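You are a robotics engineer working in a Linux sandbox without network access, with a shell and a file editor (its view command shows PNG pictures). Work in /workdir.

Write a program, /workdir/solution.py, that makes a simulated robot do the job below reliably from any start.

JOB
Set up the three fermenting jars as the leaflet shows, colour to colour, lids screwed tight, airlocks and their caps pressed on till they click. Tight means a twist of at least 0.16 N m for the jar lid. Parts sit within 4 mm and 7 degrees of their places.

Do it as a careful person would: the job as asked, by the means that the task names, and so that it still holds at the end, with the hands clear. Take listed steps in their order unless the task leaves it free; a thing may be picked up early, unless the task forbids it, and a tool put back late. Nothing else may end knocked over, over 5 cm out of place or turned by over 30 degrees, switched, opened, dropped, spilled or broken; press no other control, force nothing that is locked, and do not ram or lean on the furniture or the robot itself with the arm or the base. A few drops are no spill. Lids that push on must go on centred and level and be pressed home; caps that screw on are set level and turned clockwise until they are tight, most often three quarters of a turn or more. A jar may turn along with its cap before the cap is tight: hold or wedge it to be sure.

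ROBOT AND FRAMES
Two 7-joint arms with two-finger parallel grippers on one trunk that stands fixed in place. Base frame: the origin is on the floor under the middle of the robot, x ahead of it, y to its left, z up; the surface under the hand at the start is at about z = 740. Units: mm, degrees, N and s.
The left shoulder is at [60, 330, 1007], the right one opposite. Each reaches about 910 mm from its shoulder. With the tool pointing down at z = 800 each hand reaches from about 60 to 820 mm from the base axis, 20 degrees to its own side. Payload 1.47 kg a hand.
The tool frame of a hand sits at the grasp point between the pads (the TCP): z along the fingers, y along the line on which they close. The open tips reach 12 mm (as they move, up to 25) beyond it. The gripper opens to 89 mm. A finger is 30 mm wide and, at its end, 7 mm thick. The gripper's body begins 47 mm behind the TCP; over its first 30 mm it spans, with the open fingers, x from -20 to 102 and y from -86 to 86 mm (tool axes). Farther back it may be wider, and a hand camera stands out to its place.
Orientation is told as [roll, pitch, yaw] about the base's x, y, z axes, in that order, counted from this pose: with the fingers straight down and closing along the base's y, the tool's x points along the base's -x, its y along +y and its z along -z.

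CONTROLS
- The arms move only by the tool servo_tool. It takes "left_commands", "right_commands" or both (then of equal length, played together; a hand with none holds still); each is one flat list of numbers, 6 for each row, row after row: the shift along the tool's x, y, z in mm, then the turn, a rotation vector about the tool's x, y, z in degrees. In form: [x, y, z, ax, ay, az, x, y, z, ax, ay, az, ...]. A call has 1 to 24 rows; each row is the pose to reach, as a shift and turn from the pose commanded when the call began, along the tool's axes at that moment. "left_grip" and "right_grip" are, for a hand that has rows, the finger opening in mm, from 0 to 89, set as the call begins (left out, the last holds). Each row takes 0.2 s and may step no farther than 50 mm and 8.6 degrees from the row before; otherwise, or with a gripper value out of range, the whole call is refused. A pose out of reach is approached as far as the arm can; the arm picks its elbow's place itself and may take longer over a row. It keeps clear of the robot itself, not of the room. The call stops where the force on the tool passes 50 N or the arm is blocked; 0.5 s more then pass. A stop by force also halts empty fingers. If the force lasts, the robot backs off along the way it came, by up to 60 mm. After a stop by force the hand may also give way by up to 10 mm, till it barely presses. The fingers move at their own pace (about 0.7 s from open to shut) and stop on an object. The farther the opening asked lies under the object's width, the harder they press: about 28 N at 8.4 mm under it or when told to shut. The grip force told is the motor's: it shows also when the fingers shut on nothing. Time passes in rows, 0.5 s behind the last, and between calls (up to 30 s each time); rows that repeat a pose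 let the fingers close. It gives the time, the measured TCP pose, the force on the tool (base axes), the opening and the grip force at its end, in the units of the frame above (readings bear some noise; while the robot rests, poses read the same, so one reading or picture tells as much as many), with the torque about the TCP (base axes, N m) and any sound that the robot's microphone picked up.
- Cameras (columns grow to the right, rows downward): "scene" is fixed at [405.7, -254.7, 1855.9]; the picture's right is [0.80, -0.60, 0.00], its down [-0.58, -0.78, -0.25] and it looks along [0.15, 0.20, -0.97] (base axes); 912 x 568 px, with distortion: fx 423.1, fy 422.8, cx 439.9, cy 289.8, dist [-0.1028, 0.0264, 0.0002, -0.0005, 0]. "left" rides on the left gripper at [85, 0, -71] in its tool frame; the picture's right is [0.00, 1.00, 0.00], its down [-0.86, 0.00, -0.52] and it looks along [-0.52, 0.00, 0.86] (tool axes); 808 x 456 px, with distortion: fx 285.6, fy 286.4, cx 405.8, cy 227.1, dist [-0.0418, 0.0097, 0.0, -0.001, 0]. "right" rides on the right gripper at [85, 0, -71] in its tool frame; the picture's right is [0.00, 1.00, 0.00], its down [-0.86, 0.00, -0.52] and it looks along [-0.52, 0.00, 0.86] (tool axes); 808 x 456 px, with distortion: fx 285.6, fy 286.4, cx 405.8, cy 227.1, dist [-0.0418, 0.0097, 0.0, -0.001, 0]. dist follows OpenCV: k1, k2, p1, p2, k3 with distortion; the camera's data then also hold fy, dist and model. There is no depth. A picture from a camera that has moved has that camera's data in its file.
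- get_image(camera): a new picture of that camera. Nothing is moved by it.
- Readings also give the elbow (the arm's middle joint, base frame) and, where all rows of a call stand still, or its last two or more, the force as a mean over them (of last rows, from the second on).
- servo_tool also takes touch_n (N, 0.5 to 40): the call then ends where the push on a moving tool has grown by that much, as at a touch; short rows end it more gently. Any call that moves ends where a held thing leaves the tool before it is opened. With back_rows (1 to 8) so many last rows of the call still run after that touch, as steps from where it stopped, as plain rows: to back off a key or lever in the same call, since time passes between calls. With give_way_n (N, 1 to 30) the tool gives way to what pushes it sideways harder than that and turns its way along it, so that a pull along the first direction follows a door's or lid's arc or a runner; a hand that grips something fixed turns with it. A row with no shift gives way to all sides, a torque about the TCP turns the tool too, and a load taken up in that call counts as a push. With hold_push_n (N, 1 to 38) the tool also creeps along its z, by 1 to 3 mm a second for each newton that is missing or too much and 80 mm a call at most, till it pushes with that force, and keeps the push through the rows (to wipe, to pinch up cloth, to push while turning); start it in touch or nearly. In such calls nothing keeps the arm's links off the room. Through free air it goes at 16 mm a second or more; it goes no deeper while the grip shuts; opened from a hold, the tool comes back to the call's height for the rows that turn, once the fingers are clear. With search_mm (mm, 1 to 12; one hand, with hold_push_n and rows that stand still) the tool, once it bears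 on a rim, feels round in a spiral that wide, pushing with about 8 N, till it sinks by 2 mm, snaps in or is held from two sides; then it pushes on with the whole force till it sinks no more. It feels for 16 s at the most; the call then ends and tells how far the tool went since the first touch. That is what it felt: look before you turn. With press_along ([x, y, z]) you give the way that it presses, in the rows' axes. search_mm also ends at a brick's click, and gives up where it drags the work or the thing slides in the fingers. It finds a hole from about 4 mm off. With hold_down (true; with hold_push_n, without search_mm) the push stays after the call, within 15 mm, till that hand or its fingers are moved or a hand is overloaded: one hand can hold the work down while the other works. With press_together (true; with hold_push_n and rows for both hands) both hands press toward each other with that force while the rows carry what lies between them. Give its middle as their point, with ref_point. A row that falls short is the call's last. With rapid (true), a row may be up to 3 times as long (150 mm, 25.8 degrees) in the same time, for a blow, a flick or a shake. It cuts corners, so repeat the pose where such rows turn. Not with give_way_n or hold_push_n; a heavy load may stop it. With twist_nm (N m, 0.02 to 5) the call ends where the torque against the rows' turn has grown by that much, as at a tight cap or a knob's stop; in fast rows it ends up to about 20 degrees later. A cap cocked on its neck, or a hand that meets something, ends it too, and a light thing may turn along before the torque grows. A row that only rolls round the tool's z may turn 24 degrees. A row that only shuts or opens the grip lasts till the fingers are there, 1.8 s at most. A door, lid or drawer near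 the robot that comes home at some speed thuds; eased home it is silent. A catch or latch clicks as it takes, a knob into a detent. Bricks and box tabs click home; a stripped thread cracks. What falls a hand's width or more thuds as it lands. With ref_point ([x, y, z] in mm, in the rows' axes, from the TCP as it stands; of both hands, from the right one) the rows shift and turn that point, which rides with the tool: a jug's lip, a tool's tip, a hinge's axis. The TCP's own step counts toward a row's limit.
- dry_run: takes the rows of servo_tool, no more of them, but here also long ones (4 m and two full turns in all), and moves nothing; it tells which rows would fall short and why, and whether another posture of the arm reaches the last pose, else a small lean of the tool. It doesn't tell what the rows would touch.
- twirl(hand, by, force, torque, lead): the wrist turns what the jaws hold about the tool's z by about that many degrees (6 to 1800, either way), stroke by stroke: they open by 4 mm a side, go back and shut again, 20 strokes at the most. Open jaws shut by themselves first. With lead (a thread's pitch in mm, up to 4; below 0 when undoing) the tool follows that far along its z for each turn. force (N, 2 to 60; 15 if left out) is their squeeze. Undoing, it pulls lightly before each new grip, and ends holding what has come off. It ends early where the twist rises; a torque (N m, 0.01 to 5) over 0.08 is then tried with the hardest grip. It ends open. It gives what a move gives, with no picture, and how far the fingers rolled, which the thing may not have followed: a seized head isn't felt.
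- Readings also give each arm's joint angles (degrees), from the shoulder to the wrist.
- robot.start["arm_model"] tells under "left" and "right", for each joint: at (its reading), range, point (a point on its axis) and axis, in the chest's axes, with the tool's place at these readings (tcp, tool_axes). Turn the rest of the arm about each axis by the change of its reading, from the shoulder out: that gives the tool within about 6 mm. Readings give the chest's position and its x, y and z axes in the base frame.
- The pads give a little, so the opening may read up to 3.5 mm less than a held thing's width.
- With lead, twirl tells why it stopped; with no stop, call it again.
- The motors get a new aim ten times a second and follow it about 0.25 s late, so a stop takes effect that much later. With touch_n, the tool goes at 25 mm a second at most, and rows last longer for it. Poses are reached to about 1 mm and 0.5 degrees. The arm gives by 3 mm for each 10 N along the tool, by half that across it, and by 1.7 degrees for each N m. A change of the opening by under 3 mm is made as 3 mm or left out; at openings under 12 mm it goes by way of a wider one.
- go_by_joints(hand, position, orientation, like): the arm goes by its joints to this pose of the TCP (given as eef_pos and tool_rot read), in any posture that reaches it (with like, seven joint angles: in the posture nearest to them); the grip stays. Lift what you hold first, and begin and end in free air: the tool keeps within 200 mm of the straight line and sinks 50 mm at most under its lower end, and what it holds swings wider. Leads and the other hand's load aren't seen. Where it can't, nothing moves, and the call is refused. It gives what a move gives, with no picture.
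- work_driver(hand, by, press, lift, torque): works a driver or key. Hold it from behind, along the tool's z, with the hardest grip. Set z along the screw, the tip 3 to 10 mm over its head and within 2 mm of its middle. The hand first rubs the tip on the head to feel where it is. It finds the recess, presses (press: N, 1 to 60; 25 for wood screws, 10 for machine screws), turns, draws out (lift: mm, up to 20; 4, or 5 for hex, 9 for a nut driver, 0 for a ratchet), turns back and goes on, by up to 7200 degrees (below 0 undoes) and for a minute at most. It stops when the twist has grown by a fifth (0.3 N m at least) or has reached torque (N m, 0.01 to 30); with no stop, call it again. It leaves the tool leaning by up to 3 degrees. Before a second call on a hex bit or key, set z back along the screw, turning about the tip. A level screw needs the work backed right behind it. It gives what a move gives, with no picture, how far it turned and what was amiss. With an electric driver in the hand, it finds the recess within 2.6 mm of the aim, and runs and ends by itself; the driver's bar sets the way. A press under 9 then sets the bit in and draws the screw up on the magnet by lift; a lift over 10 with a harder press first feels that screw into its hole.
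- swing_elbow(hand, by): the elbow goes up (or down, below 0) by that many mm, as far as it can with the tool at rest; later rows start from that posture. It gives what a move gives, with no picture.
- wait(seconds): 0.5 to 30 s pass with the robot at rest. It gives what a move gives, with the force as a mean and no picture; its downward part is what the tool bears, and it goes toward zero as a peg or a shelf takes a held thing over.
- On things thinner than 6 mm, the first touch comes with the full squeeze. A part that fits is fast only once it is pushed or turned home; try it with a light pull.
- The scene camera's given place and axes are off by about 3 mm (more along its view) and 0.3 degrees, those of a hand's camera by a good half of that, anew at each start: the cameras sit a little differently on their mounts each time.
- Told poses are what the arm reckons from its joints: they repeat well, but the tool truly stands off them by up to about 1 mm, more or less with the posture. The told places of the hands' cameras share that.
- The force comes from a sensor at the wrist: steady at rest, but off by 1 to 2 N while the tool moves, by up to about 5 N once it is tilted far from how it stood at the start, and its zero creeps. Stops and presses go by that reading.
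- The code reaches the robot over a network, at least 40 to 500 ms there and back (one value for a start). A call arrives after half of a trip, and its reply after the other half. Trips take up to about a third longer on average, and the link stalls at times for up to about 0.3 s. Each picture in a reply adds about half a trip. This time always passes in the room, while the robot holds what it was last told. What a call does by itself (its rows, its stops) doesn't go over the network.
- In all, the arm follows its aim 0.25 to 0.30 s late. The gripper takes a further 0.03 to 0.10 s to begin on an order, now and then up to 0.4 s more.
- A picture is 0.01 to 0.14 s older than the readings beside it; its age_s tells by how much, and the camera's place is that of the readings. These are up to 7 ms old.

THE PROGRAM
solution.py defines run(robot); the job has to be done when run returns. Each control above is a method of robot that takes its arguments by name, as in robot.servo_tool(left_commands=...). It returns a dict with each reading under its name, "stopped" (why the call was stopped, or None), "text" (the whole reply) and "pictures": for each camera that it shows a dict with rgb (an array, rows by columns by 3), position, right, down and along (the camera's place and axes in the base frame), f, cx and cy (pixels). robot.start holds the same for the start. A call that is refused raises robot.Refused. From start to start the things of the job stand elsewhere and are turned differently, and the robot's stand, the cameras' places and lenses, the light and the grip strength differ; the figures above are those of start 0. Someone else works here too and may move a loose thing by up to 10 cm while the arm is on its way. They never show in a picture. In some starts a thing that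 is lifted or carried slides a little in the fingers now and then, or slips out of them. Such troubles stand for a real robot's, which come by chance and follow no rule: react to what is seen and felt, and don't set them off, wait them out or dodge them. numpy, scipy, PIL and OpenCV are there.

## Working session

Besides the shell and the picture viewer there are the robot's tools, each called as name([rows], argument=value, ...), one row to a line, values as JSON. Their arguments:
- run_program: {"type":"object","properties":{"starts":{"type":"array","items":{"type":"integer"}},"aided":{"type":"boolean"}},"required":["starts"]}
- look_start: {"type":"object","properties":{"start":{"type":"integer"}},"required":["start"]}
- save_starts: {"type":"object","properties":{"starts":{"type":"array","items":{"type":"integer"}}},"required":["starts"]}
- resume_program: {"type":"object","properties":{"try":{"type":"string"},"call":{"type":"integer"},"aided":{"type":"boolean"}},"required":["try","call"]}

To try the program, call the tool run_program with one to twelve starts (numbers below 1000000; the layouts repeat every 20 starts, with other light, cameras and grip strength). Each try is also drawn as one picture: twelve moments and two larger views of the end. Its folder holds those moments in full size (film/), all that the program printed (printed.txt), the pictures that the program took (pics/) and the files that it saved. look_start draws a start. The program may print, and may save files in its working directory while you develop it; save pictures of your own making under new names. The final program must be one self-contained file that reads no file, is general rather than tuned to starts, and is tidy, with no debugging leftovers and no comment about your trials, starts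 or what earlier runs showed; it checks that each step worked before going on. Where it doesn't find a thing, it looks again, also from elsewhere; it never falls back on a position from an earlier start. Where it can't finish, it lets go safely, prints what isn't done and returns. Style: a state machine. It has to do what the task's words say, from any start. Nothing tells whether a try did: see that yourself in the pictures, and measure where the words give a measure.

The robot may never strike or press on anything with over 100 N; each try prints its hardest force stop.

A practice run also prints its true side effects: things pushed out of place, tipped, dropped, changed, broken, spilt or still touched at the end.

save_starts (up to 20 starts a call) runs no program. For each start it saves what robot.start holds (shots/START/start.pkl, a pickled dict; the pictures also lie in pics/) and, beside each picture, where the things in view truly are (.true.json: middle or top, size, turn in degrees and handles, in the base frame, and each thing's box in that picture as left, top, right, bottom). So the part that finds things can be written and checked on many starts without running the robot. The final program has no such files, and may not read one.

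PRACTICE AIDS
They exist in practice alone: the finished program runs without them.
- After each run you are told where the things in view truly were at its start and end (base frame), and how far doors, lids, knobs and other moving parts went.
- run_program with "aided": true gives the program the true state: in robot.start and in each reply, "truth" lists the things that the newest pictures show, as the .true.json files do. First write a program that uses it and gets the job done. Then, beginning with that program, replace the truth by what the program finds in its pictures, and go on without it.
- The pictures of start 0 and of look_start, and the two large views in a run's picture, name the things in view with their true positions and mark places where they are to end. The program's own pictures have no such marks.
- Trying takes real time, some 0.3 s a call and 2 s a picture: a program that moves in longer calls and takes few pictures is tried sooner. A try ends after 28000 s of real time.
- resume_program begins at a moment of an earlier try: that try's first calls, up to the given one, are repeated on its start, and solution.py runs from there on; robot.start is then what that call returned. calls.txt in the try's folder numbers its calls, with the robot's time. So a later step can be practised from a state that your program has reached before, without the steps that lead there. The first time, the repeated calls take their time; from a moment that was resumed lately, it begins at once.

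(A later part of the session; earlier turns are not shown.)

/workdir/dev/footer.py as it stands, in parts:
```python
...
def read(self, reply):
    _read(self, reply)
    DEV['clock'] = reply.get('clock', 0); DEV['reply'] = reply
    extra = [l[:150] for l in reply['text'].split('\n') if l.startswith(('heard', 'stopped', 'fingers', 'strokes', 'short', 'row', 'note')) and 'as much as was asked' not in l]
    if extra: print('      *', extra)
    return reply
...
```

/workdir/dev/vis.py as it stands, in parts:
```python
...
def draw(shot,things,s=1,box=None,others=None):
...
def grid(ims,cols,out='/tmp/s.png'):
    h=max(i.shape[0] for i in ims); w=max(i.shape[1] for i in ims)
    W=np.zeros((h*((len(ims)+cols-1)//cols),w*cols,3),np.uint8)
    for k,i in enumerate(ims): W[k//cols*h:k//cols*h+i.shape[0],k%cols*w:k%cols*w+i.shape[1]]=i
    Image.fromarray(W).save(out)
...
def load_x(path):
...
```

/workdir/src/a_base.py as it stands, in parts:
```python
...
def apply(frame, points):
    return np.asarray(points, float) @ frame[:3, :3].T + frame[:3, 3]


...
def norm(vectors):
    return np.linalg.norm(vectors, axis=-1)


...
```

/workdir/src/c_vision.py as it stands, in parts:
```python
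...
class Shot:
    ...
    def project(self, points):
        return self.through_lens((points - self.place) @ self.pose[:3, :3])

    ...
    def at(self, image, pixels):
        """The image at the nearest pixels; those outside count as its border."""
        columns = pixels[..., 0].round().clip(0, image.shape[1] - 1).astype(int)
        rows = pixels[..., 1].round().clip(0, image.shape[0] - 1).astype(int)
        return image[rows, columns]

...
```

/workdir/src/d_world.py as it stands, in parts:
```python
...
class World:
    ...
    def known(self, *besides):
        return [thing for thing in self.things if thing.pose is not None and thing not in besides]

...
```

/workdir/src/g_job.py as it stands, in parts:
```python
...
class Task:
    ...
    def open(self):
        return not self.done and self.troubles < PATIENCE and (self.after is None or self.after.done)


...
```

```bash
cd /workdir; cat > /tmp/a.py <<'E'
exec(open('/workdir/dev/vis.py').read())
ims=[]
for run,n in (('013_start4',44),('013_start6',36),('013_start6',43),('013_start8',62),('013_start6',33),('013_start6',30),('013_start6',22),('013_start6',32)):
    shot,w,d=load_x(f'/workdir/runs/{run}/x{n:03d}')
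    t=d['support'] if d['support'] is not w.stand else d['part']
    c=shot.project(apply(t.pose,(0,0,60))).astype(int)
    x0,y0=c[0]-80,c[1]-85
    ims.append(draw(shot,[t],3,(x0,y0,x0+160,y0+160),w.known()))
grid(ims,4)
E
OMP_NUM_THREADS=1 python3 /tmp/a.py
```

```text
Traceback (most recent call last):
  File "/tmp/a.py", line 8, in <module>
    ims.append(draw(shot,[t],3,(x0,y0,x0+160,y0+160),w.known()))
               ~~~~^^^^^^^^^^^^^^^^^^^^^^^^^^^^^^^^^^^^^^^^^^^^
  File "<string>", line 15, in draw
cv2.error: OpenCV(4.12.0) /io/opencv/modules/imgproc/src/resize.cpp:4208: error: (-215:Assertion failed) !ssize.empty() in function 'resize'
```

View /tmp/s.png

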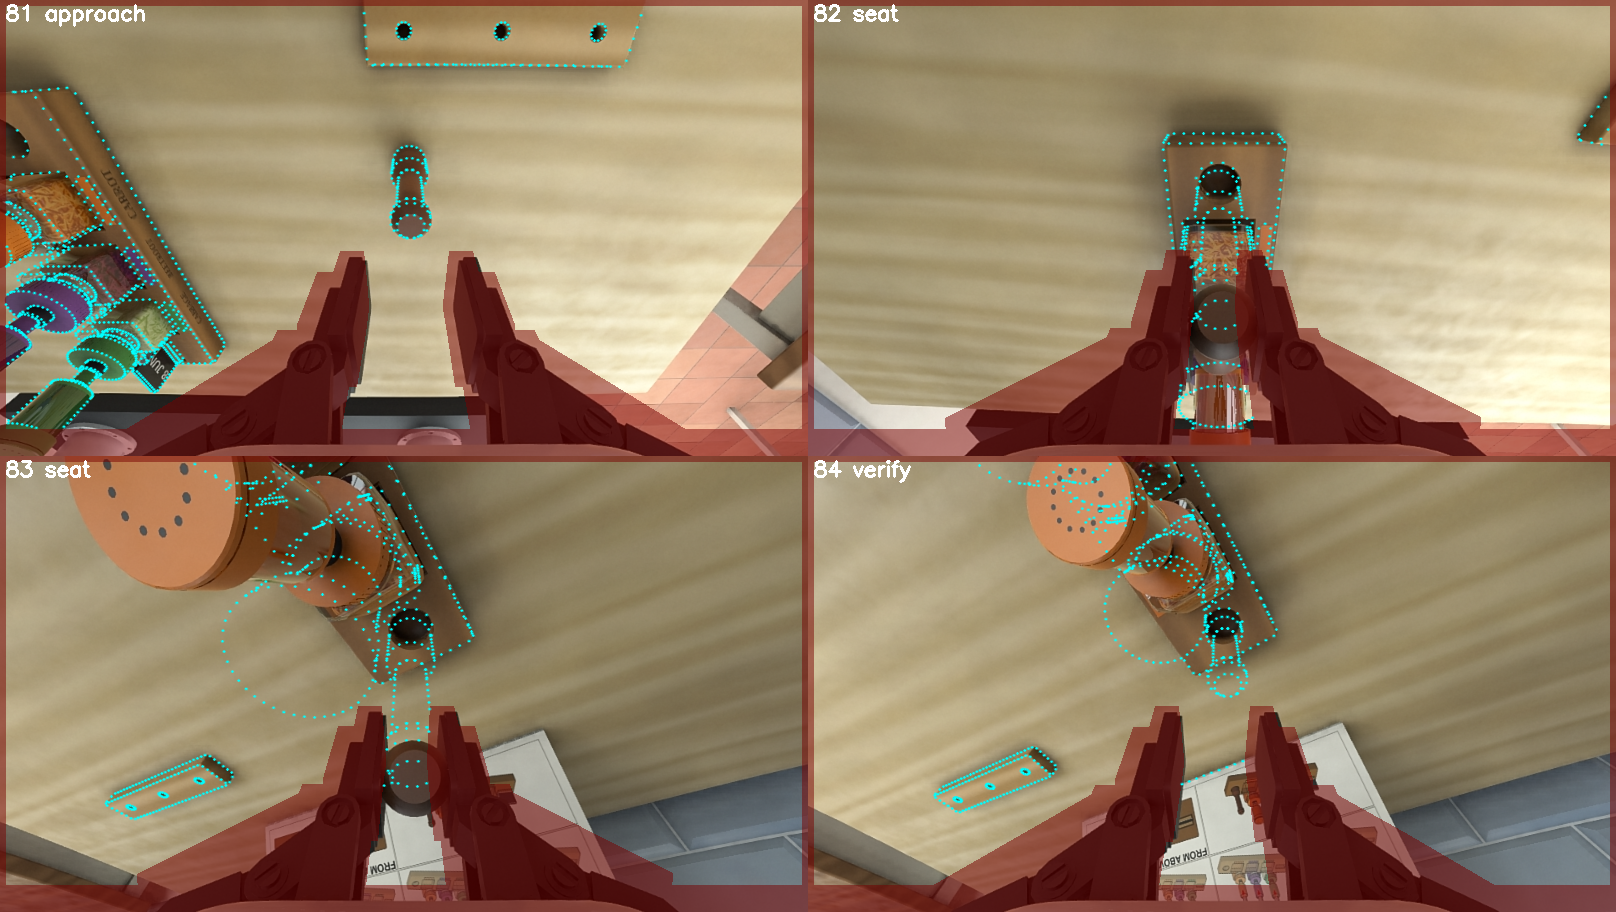

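```bash
cd /workdir; cat >> dev/vis.py <<'E'
def zoom(shot,things,point,r=80,s=3,others=None):
    c=shot.project(np.asarray(point,float)).astype(int)
    x0,y0=int(np.clip(c[0]-r,0,808-2*r)),int(np.clip(c[1]-r,0,456-2*r))
    return draw(shot,things,s,(x0,y0,x0+2*r,y0+2*r),others)
E
cat > /tmp/a.py <<'E'
exec(open('/workdir/dev/vis.py').read())
ims=[]
for run,n in (('013_start4',44),('013_start6',36),('013_start6',43),('013_start8',62),('013_start6',34),('013_start6',31),('013_start6',22),('013_start6',25)):
    shot,w,d=load_x(f'/workdir/runs/{run}/x{n:03d}')
    t=d['support'] if d['support'] is not w.stand else d['part']
    ims.append(zoom(shot,[t],apply(t.pose,(0,0,55)),others=w.known()))
grid(ims,4)
E
OMP_NUM_THREADS=1 python3 /tmp/a.py
```

```text
(no output)
```

View /tmp/s.png

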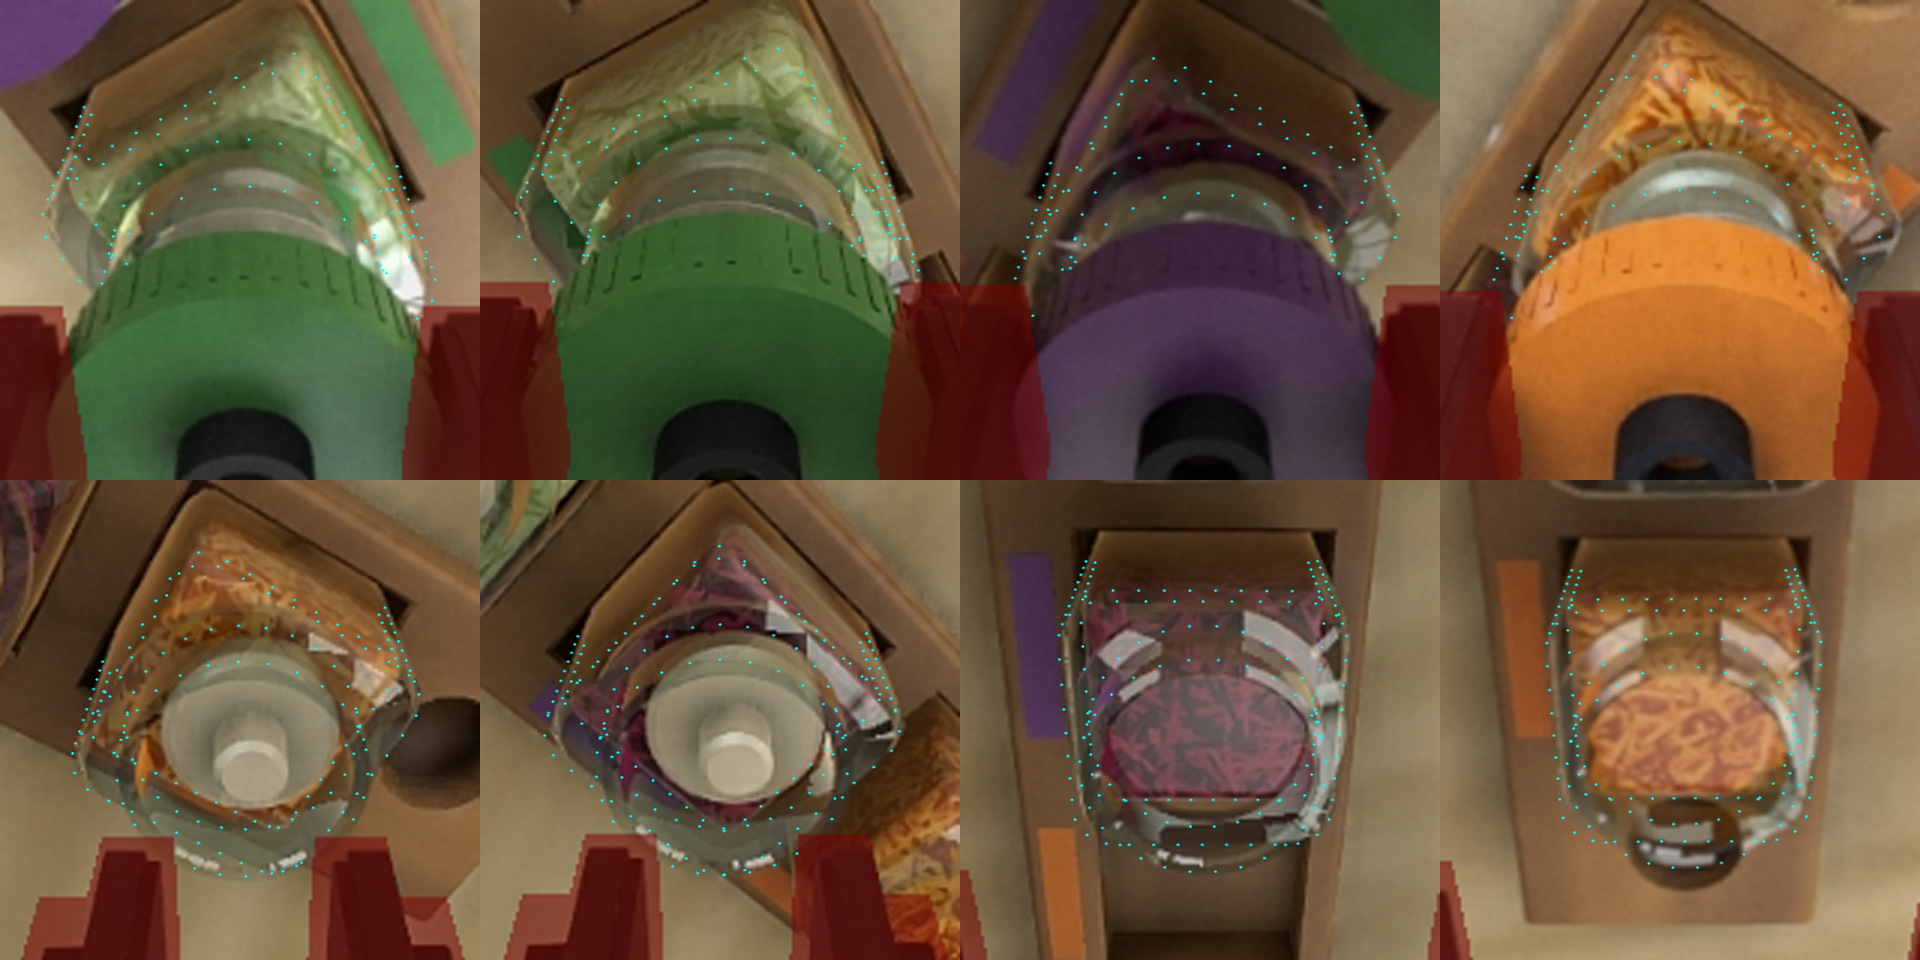

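```bash
cd /workdir; cat > /tmp/a.py <<'E'
exec(open('/workdir/dev/vis.py').read())
ims=[]
for run,n in (('013_start8',111),('013_start8',112),('013_start2',125),('013_start7',95)):
    shot,w,d=load_x(f'/workdir/runs/{run}/x{n:03d}')
    t=d['part']
    ims.append(zoom(shot,[t],t.middle,others=[t]))
for n in range(87,100):
    shot,w,d=load_x(f'/workdir/runs/013_start6/x{n:03d}')
    p=np.array([845,-366,762.])
    if shot.at(shot.clear,shot.project(p)) and len(ims)<8 and norm(p-shot.place)<400: ims.append(zoom(shot,[w.rack],p,40,6)); print(n,[q for q in d['truth'] if 'slate' in q['name']])
grid(ims,4)
E
OMP_NUM_THREADS=1 python3 /tmp/a.py;  sed -n '320,330p' runs/013_start6/printed.txt | sed -E 's/ +/ /g' | cut -c1-170
```

```text
87 [{'name': 'date slate', 'centre': [845.0, -366.0, 762.0], 'size': [46.0, 20.0, 60.0], 'yaw': 17.0, 'tilt': 91, 'foot_top_z': [737.0, 786.0]}]
95 [{'name': 'date slate', 'centre': [845.0, -366.0, 762.0], 'size': [46.0, 20.0, 60.0], 'yaw': 17.0, 'tilt': 91, 'foot_top_z': [737.0, 786.0]}]
98 [{'name': 'date slate', 'centre': [845.0, -366.0, 762.0], 'size': [46.0, 20.0, 60.0], 'yaw': 17.0, 'tilt': 91, 'foot_top_z': [737.0, 786.0]}]
== 1054 cpu 99 slate at [ 718.2 -209.5 769.9] -> stand: right grip 2 cost 0.8 leans [15, 15] psi [-117, -31]
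 x86 measure slate True 0.48 moved [-0.1 0.2 -0. ] [-0. -0. 0.5] true-est [-0.1 0.3 0.1]
 1062 approach r [ 715.8 -212.6 865.6] yaw 68 lean 15 o 19.6 j [9, 39, -3, 81, 19, 54, 108]
 lower 5 from [-0.1 -0.3 39.8] to [0.8 0. 0.1] touch False F [-0.6 0.5 0.7] M [-0.12, -0.06, -0.02] o 19.6
 1070 grasp r [ 717.5 -213. 801.6] yaw 68 lean 15 o 6.0 j [8, 44, -2, 83, 21, 47, 106]
 * ['heard: thud', 'stopped in row 12 (right hand): the held thing left the tool; the commanded pose is now the measured one']
Trouble: the right arm did not get there (stopped in row 12 (right hand): the held thing left the tool; the commanded pose is now the measured one)
 1079 recover r [ 674.7 -206. 1046.7] yaw 103 lean 11 o 14.8 j [7, 34, 0, 57, 11, 90, 84]
 seek slate -
 seek slate -
 seek slate -
```

View /tmp/s.png

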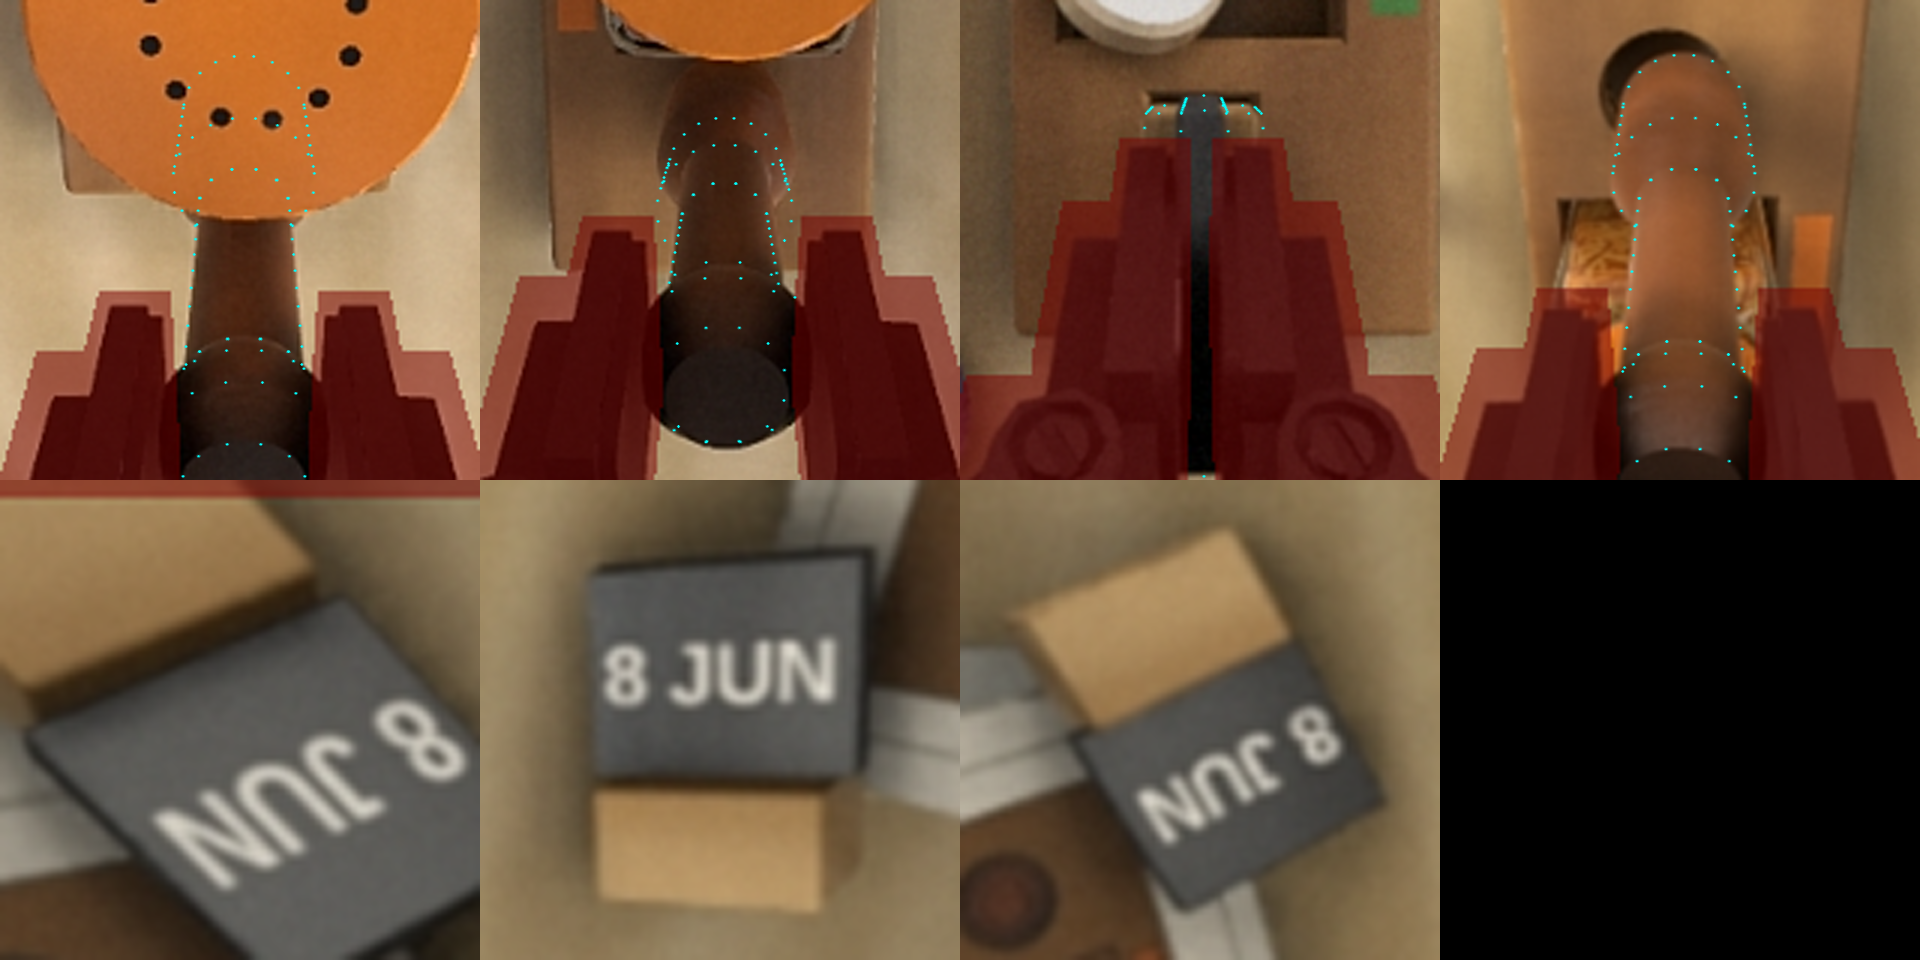

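```bash
cd /workdir && ls && wc -l src/* && cat build.sh && cat src/a_base.py src/b_shapes.py
```

```text
__pycache__
build.sh
dev
dump.py
pics
runs
shots
solution.py
src
start0
  113 src/a_base.py
  223 src/b_shapes.py
  367 src/c_vision.py
  175 src/d_world.py
  315 src/e_arm.py
  175 src/f_plan.py
  340 src/g_job.py
 1708 total
#!/bin/bash
# build.sh [dev [skip steps]]
cd /workdir
cat src/[a-g]_*.py > solution.py
if [ "$1" = dev ]; then echo -e "\n\nSKIP_STEPS = [$2]" >> solution.py; cat dev/footer.py >> solution.py; fi
python3 -m py_compile solution.py && python3 -m pyflakes solution.py 2>/dev/null; wc -l solution.py
"""Sets up three fermenting jars as the leaflet shows.

The job is a state machine (class Job). It surveys the table with the hand cameras, calibrates
them on what it has found, and works through the leaflet: jars, weights, lids, airlock cups,
bells, caps, slate and tamper. Each part is looked at, picked, checked in the hand, fitted and
checked in its place. Parts that no single grip can take to their place are first set down nearer.

Units are mm, degrees and N. Poses are 4 x 4 matrices in the base frame.
"""
import itertools
from collections import Counter, namedtuple
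from contextlib import suppress
from dataclasses import dataclass
from functools import cache, cached_property

import cv2
import numpy as np
from scipy.spatial.transform import Rotation

TABLE = 740.0
UP = np.array([0.0, 0.0, 1.0])
TOOL_DOWN = np.diag([-1.0, 1.0, -1.0])


class Trouble(Exception):
    """A step did not go as planned."""


# ---------------------------------------------------------------- geometry

def turn(vector):
    return Rotation.from_rotvec(np.asarray(vector, float), degrees=True).as_matrix()


def turn_vector(matrix):
    return Rotation.from_matrix(matrix).as_rotvec(degrees=True)


def orthogonal(matrix):
    left, _, right = np.linalg.svd(matrix)
    return left @ right


def pose(place=(0, 0, 0), axes=None):
    result = np.eye(4)
    result[:3, 3] = place
    if axes is not None:
        result[:3, :3] = axes
    return result


def upright(place, yaw=0.0):
    return pose(place, turn(UP * yaw))


def inverse(frame):
    return pose(-frame[:3, :3].T @ frame[:3, 3], frame[:3, :3].T)


def apply(frame, points):
    return np.asarray(points, float) @ frame[:3, :3].T + frame[:3, 3]


def shifted(frame, by):
    return pose(frame[:3, 3] + by, frame[:3, :3])


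def nudged(frame, step):
    """The frame after a shift and a turn (six numbers) along its own axes."""
    return frame @ pose(step[:3], turn(step[3:]))


def step_between(start, end):
    change = inverse(start) @ end
    return np.r_[change[:3, 3], turn_vector(change[:3, :3])]


def norm(vectors):
    return np.linalg.norm(vectors, axis=-1)


def unit(vectors):
    return vectors / np.maximum(norm(vectors), 1e-9)[..., None]


def wrap(angle, period=360.0):
    return (angle + period / 2) % period - period / 2


def heading(vector):
    return np.degrees(np.arctan2(vector[..., 1], vector[..., 0]))


def towards(angle):
    return np.array([np.cos(np.radians(angle)), np.sin(np.radians(angle)), 0.0])


def angle_between(first, second):
    return np.degrees(np.arccos(np.clip(np.sum(unit(first) * unit(second), -1), -1, 1)))


def swing(start, end):
    """The smallest turn that takes one direction to another, as a rotation vector."""
    return unit(np.cross(start, end)) * angle_between(start, end)


def tool_axes(yaw, lean=(0, 0, 0)):
    return turn(lean) @ turn(UP * yaw) @ TOOL_DOWN


def yaw_and_lean(axes):
    lean = swing(-UP, axes[:, 2])
    return heading(-(turn(-lean) @ axes)[:, 0]), lean


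# ---------------------------------------------------------------- shapes

# A solid is a rectangle (core: its half sizes) widened by a radius that varies with the height.
Solid = namedtuple("Solid", "profile core centre glass")


def turned(*profile, glass=False):
    return Solid(np.array(profile, float), np.zeros(2), np.zeros(2), glass)


def block(size, low, high, corner=0.5, centre=(0, 0), glass=False):
    return Solid(np.array([(corner, low), (corner, high)], float), np.array(size) / 2 - corner,
                 np.array(centre, float), glass)


def circle(radius, height, centre=(0, 0)):
    return Solid(np.array([(radius, height)], float), np.zeros(2), np.array(centre, float), False)


def oblong(size, height, centre=(0, 0)):
    return Solid(np.array([(0.5, height)]), np.array(size) / 2 - 0.5, np.array(centre, float), False)


def dots(radius, height, count=6):
    return [radius * towards(angle) + UP * height for angle in np.arange(count) * 360 / count]


def rims(solid, spacing):
    """Points and tangents along the level edges of a solid."""
    for radius, height in solid.profile:
        middle = np.r_[solid.centre, height]
        core = np.r_[solid.core, 0]
        count = 4 * int(np.clip(round(1.6 * radius / spacing), 1 if core.any() else 3, 10))
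        for angle in (np.arange(count if radius > 2 else 0) + 0.5) * 360 / count:
            out = towards(angle)
            yield middle + np.sign(out) * core + radius * out, np.cross(UP, out)
        for angle in (0, 90, 180, 270):
            out, along = towards(angle), towards(angle + 90)
            half = abs(along @ core)
            count = int(2 * half / spacing + 0.5)
            for share in (np.arange(count) + 0.5) / max(count, 1) * 2 - 1:
                yield middle + out * (abs(out @ core) + radius) + along * half * share, along


def flanks(solid, eye, spacing):
    """Points and tangents along the sides of a solid's silhouette, as seen from the eye."""
    corners = list(itertools.product((-1, 1), repeat=2)) if solid.core.any() else [(0, 0)]
    for (low_radius, low), (high_radius, high) in zip(solid.profile, solid.profile[1:]):
        count = int((high - low) / spacing + 0.5)
        shares = (np.arange(count)[:, None] + 0.5) / max(count, 1)
        for corner in corners if count else ():
            middle = np.r_[solid.centre + solid.core * corner, 0]
            radius = low_radius + (high_radius - low_radius) * (eye[2] - low) / (high - low)
            distance = norm((eye - middle)[:2])
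            for side in (-1, 1) if abs(radius) < distance else ():
                out = towards(heading(eye - middle) + side * np.degrees(np.arccos(radius / distance)))
                if np.all(out[:2] * corner >= 0):
                    start = middle + low_radius * out + UP * low
                    line = middle + high_radius * out + UP * high - start
                    yield start + shares * line, np.tile(unit(line), (count, 1))


class Shape:
    """Solids, further edges on them (marks), coloured spots and the ways they rest on a table.

    The period is the smallest turn about its z after which it looks the same, 0 if it is round.
    """

    def __init__(self, solids, spots, marks=(), rests=(np.eye(4),), period=0, spacing=4.0):
        self.solids, self.rests, self.period, self.spacing = solids, rests, period, spacing
        self.spots = [(colour, np.array(points, float)) for colour, points in spots]
        edges = [edge for solid in (*solids, *marks) for edge in rims(solid, spacing)]
        self.points, self.tangents = np.array(edges).transpose(1, 0, 2)
        self.middle = (self.points.min(0) + self.points.max(0)) / 2
        self.size = norm(self.points - self.middle).max()

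    def edges(self, eye):
        sides = [side for solid in self.solids for side in flanks(solid, eye, self.spacing)]
        return [np.concatenate(parts) for parts in zip((self.points, self.tangents), *sides)]

    def hides(self, points):
        hidden = np.zeros(points.shape[:-1], bool)
        height = points[..., 2]
        for solid in self.solids:
            if not solid.glass:
                radii, heights = solid.profile.T
                out = (np.abs(points[..., :2] - solid.centre) - solid.core).clip(0)
                hidden |= ((norm(out) < np.interp(height, heights, radii) - 0.3)
                           & (height > heights[0] + 0.1) & (height < heights[-1] - 0.1))
        return hidden

    def distance(self, points):
        """How far points lie outside the shape; below zero within it."""
        distance = np.inf
        for solid in self.solids:
            radii, heights = solid.profile.T
            out = norm((np.abs(points[..., :2] - solid.centre) - solid.core).clip(0)) - radii.max()
            over = np.maximum(heights[0] - points[..., 2], points[..., 2] - heights[-1])
            own = np.hypot(out.clip(0), over.clip(0)) + np.minimum(np.maximum(out, over), 0)
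            distance = np.minimum(distance, own)
        return distance


def lying(height, back=0.0, tilt=90.0):
    return pose((-back, 0, height), turn((0, tilt, 0)))


COLOURS = ("green", "purple", "orange")
FILLINGS = {"green": "cabbage", "purple": "beetroot", "orange": "carrot"}
POCKETS = {"green": -76.0, "purple": 0.0, "orange": 76.0}
SLOT, HOLE = -138.0, 136.3

STAND = Shape(
    [block((334, 88.3), 0, 29.5, centre=(0, -4.9))],
    [(colour, [(POCKETS[colour] + x, -40, 30) for x in (-16, 0, 16)])
     for colour in ("purple", "green", "orange")]
    + [("brown", [(x, y, 30) for x in (-160, -114, 114, 160) for y in (-35, 28)])],
    [*(oblong((58.4, 58.4), 29.5, (x, 0)) for x in POCKETS.values()),
     *(oblong((48, 10), 29.8, (x, -40)) for x in POCKETS.values()),
     oblong((42, 22.2), 29.5, (SLOT, 0)), circle(16.7, 29.5, (HOLE, 0))],
    period=360, spacing=8)
RACK = Shape(
    [block((194.5, 43.2), 0, 15.5)], [("shade", [(x, 0, 14) for x in (-70, 0, 70)])],
    [circle(5.2, 15.5, (x, 0)) for x in (-70, 0, 70)], period=180, spacing=7)
LEAFLET = Shape(
    [block((420, 2), 0, 300)],
    [("paper", [(x, 0, z) for x in np.linspace(-195, 195, 7) for z in np.linspace(15, 285, 5)])],
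    rests=[pose((0, 0, 2), turn((-30, 0, 0)))], period=360, spacing=12)
WEIGHT = Shape(
    [turned((18, 1.5), (18, 9)), turned((6.9, 9), (6.9, 23.7))],
    [("stone", dots(12, 10) + [(0, 0, 24)])], spacing=3)
BELL = Shape([turned((9.4, 0), (9.4, 30.3))], [("white", dots(5, 31))], spacing=3)
SLATE = Shape(
    [block((39.6, 19.8), 0, 21.8), block((45.6, 5.8), 22.3, 59.8)],
    [("black", [(x, 0, z) for x in (-15, 0, 15) for z in (30, 54)])], period=180)
TAMPER = Shape(
    [turned((14.8, 0), (14.8, 35.5), (9, 46)), turned((9, 46), (9, 97.7)),
     turned((9, 97.7), (12, 104), (12, 110.3), (8, 117))],
    [("walnut", [(0, 0, z) for z in (10, 30, 55, 80, 105)])], spacing=5)


def jar_shape(colour):
    return Shape(
        [block((50, 50), 6, 46, 4.3), block((55.4, 55.4), 0, 60, 9, glass=True),
         turned((23, 60), (23, 76), glass=True)],
        [(FILLINGS[colour], list(itertools.product((-18, 18), (-18, 18), (14, 28, 42))))], period=90, spacing=5)


def lid_shape(colour):
    return Shape([turned((26, 0), (26, 14.8)), turned((9, 14.8), (9, 22.5))],
                 [(colour, dots(19, 14.5, 8)), ("black", [(0, 0, 20)])], [circle(4.8, 22.5)])


def cup_shape(colour):
    return Shape(
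        [turned((4.2, 0), (4.2, 10)), turned((6.8, 10), (6.8, 21.8)),
         turned((6.8, 21.8), (16.8, 26.7), (16.8, 71.8))],
        [(colour, [(0, 0, z) for z in (4, 10, 16, 22, 46)] + dots(11, 27, 4) + dots(11, 68, 4))],
        [circle(16.8, 64)],
        rests=[lying(17, 36)], spacing=3)


def cap_shape(colour):
    return Shape([turned((19.7, 0), (19.7, 11.5))], [(colour, dots(14, 12) + [(0, 0, 12)])], spacing=3)


class Thing:
    def __init__(self, name, shape):
        self.name, self.shape = name, shape
        self.pose, self.score = None, 0.0

    @property
    def middle(self):
        return apply(self.pose, self.shape.middle)

    def distance(self, points):
        return self.shape.distance(apply(inverse(self.pose), points))


# ---------------------------------------------------------------- the hand

CAMERA_MOUNT = pose((85, 0, -70.5), turn((0, -31.1, 0)) @ turn((0, 0, 90)))


def fingertip(opening):
    """How far the fingers reach beyond the TCP."""
    return np.sqrt(55 ** 2 - (opening - 17) ** 2 / 4) - 29.8


def prism(across, corners):
    """The corners (2 x 2 x 2 x 3) of a piece with four given corners in the tool's y and z."""
    return np.array([[(x, *corner) for corner in corners] for x in across], float).reshape(2, 2, 2, 3)


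def box(across, along, deep):
    return prism(across, list(itertools.product(along, deep)))


def finger_pieces(opening):
    half, tip = opening / 2, fingertip(opening)
    elbow = (57 + opening / 3, -28 - opening * 0.42)
    pieces = [box((-15, 15), (half, half + 7), (tip - 13, tip)),
              box((-15, 15), (half, half + 13), (tip - 37, tip - 13)),
              box((-12, 12), (half + 2, half + 20), (tip - 58, tip - 37)),
              prism((-10, 10), [(half + 6, tip - 50), (half + 20, tip - 38), (15, -80), elbow])]
    return pieces + [piece * (1, -1, 1) for piece in pieces]


BODY_PIECES = [box((-22, 33), (-38, 38), (-65, -45)), box((-38, 38), (-56, 56), (-150, -65)),
               box((-57, -30), (-18, 18), (-115, -78)), box((33, 116), (-18, 18), (-100, -58))]


def skin(piece, spacing):
    """Points all over the surface of a piece."""
    shares = [np.linspace(0, 1, 2 + int(norm(np.diff(piece, axis=axis)).max() / spacing))
              for axis in range(3)]
    weights = [np.stack([1 - share, share], 1) for share in shares]
    lattice = np.einsum("ia,jb,kc,abcd->ijkd", *weights, piece)
    outer = np.ones(lattice.shape[:3], bool)
    outer[1:-1, 1:-1, 1:-1] = False
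    return lattice[outer]
```

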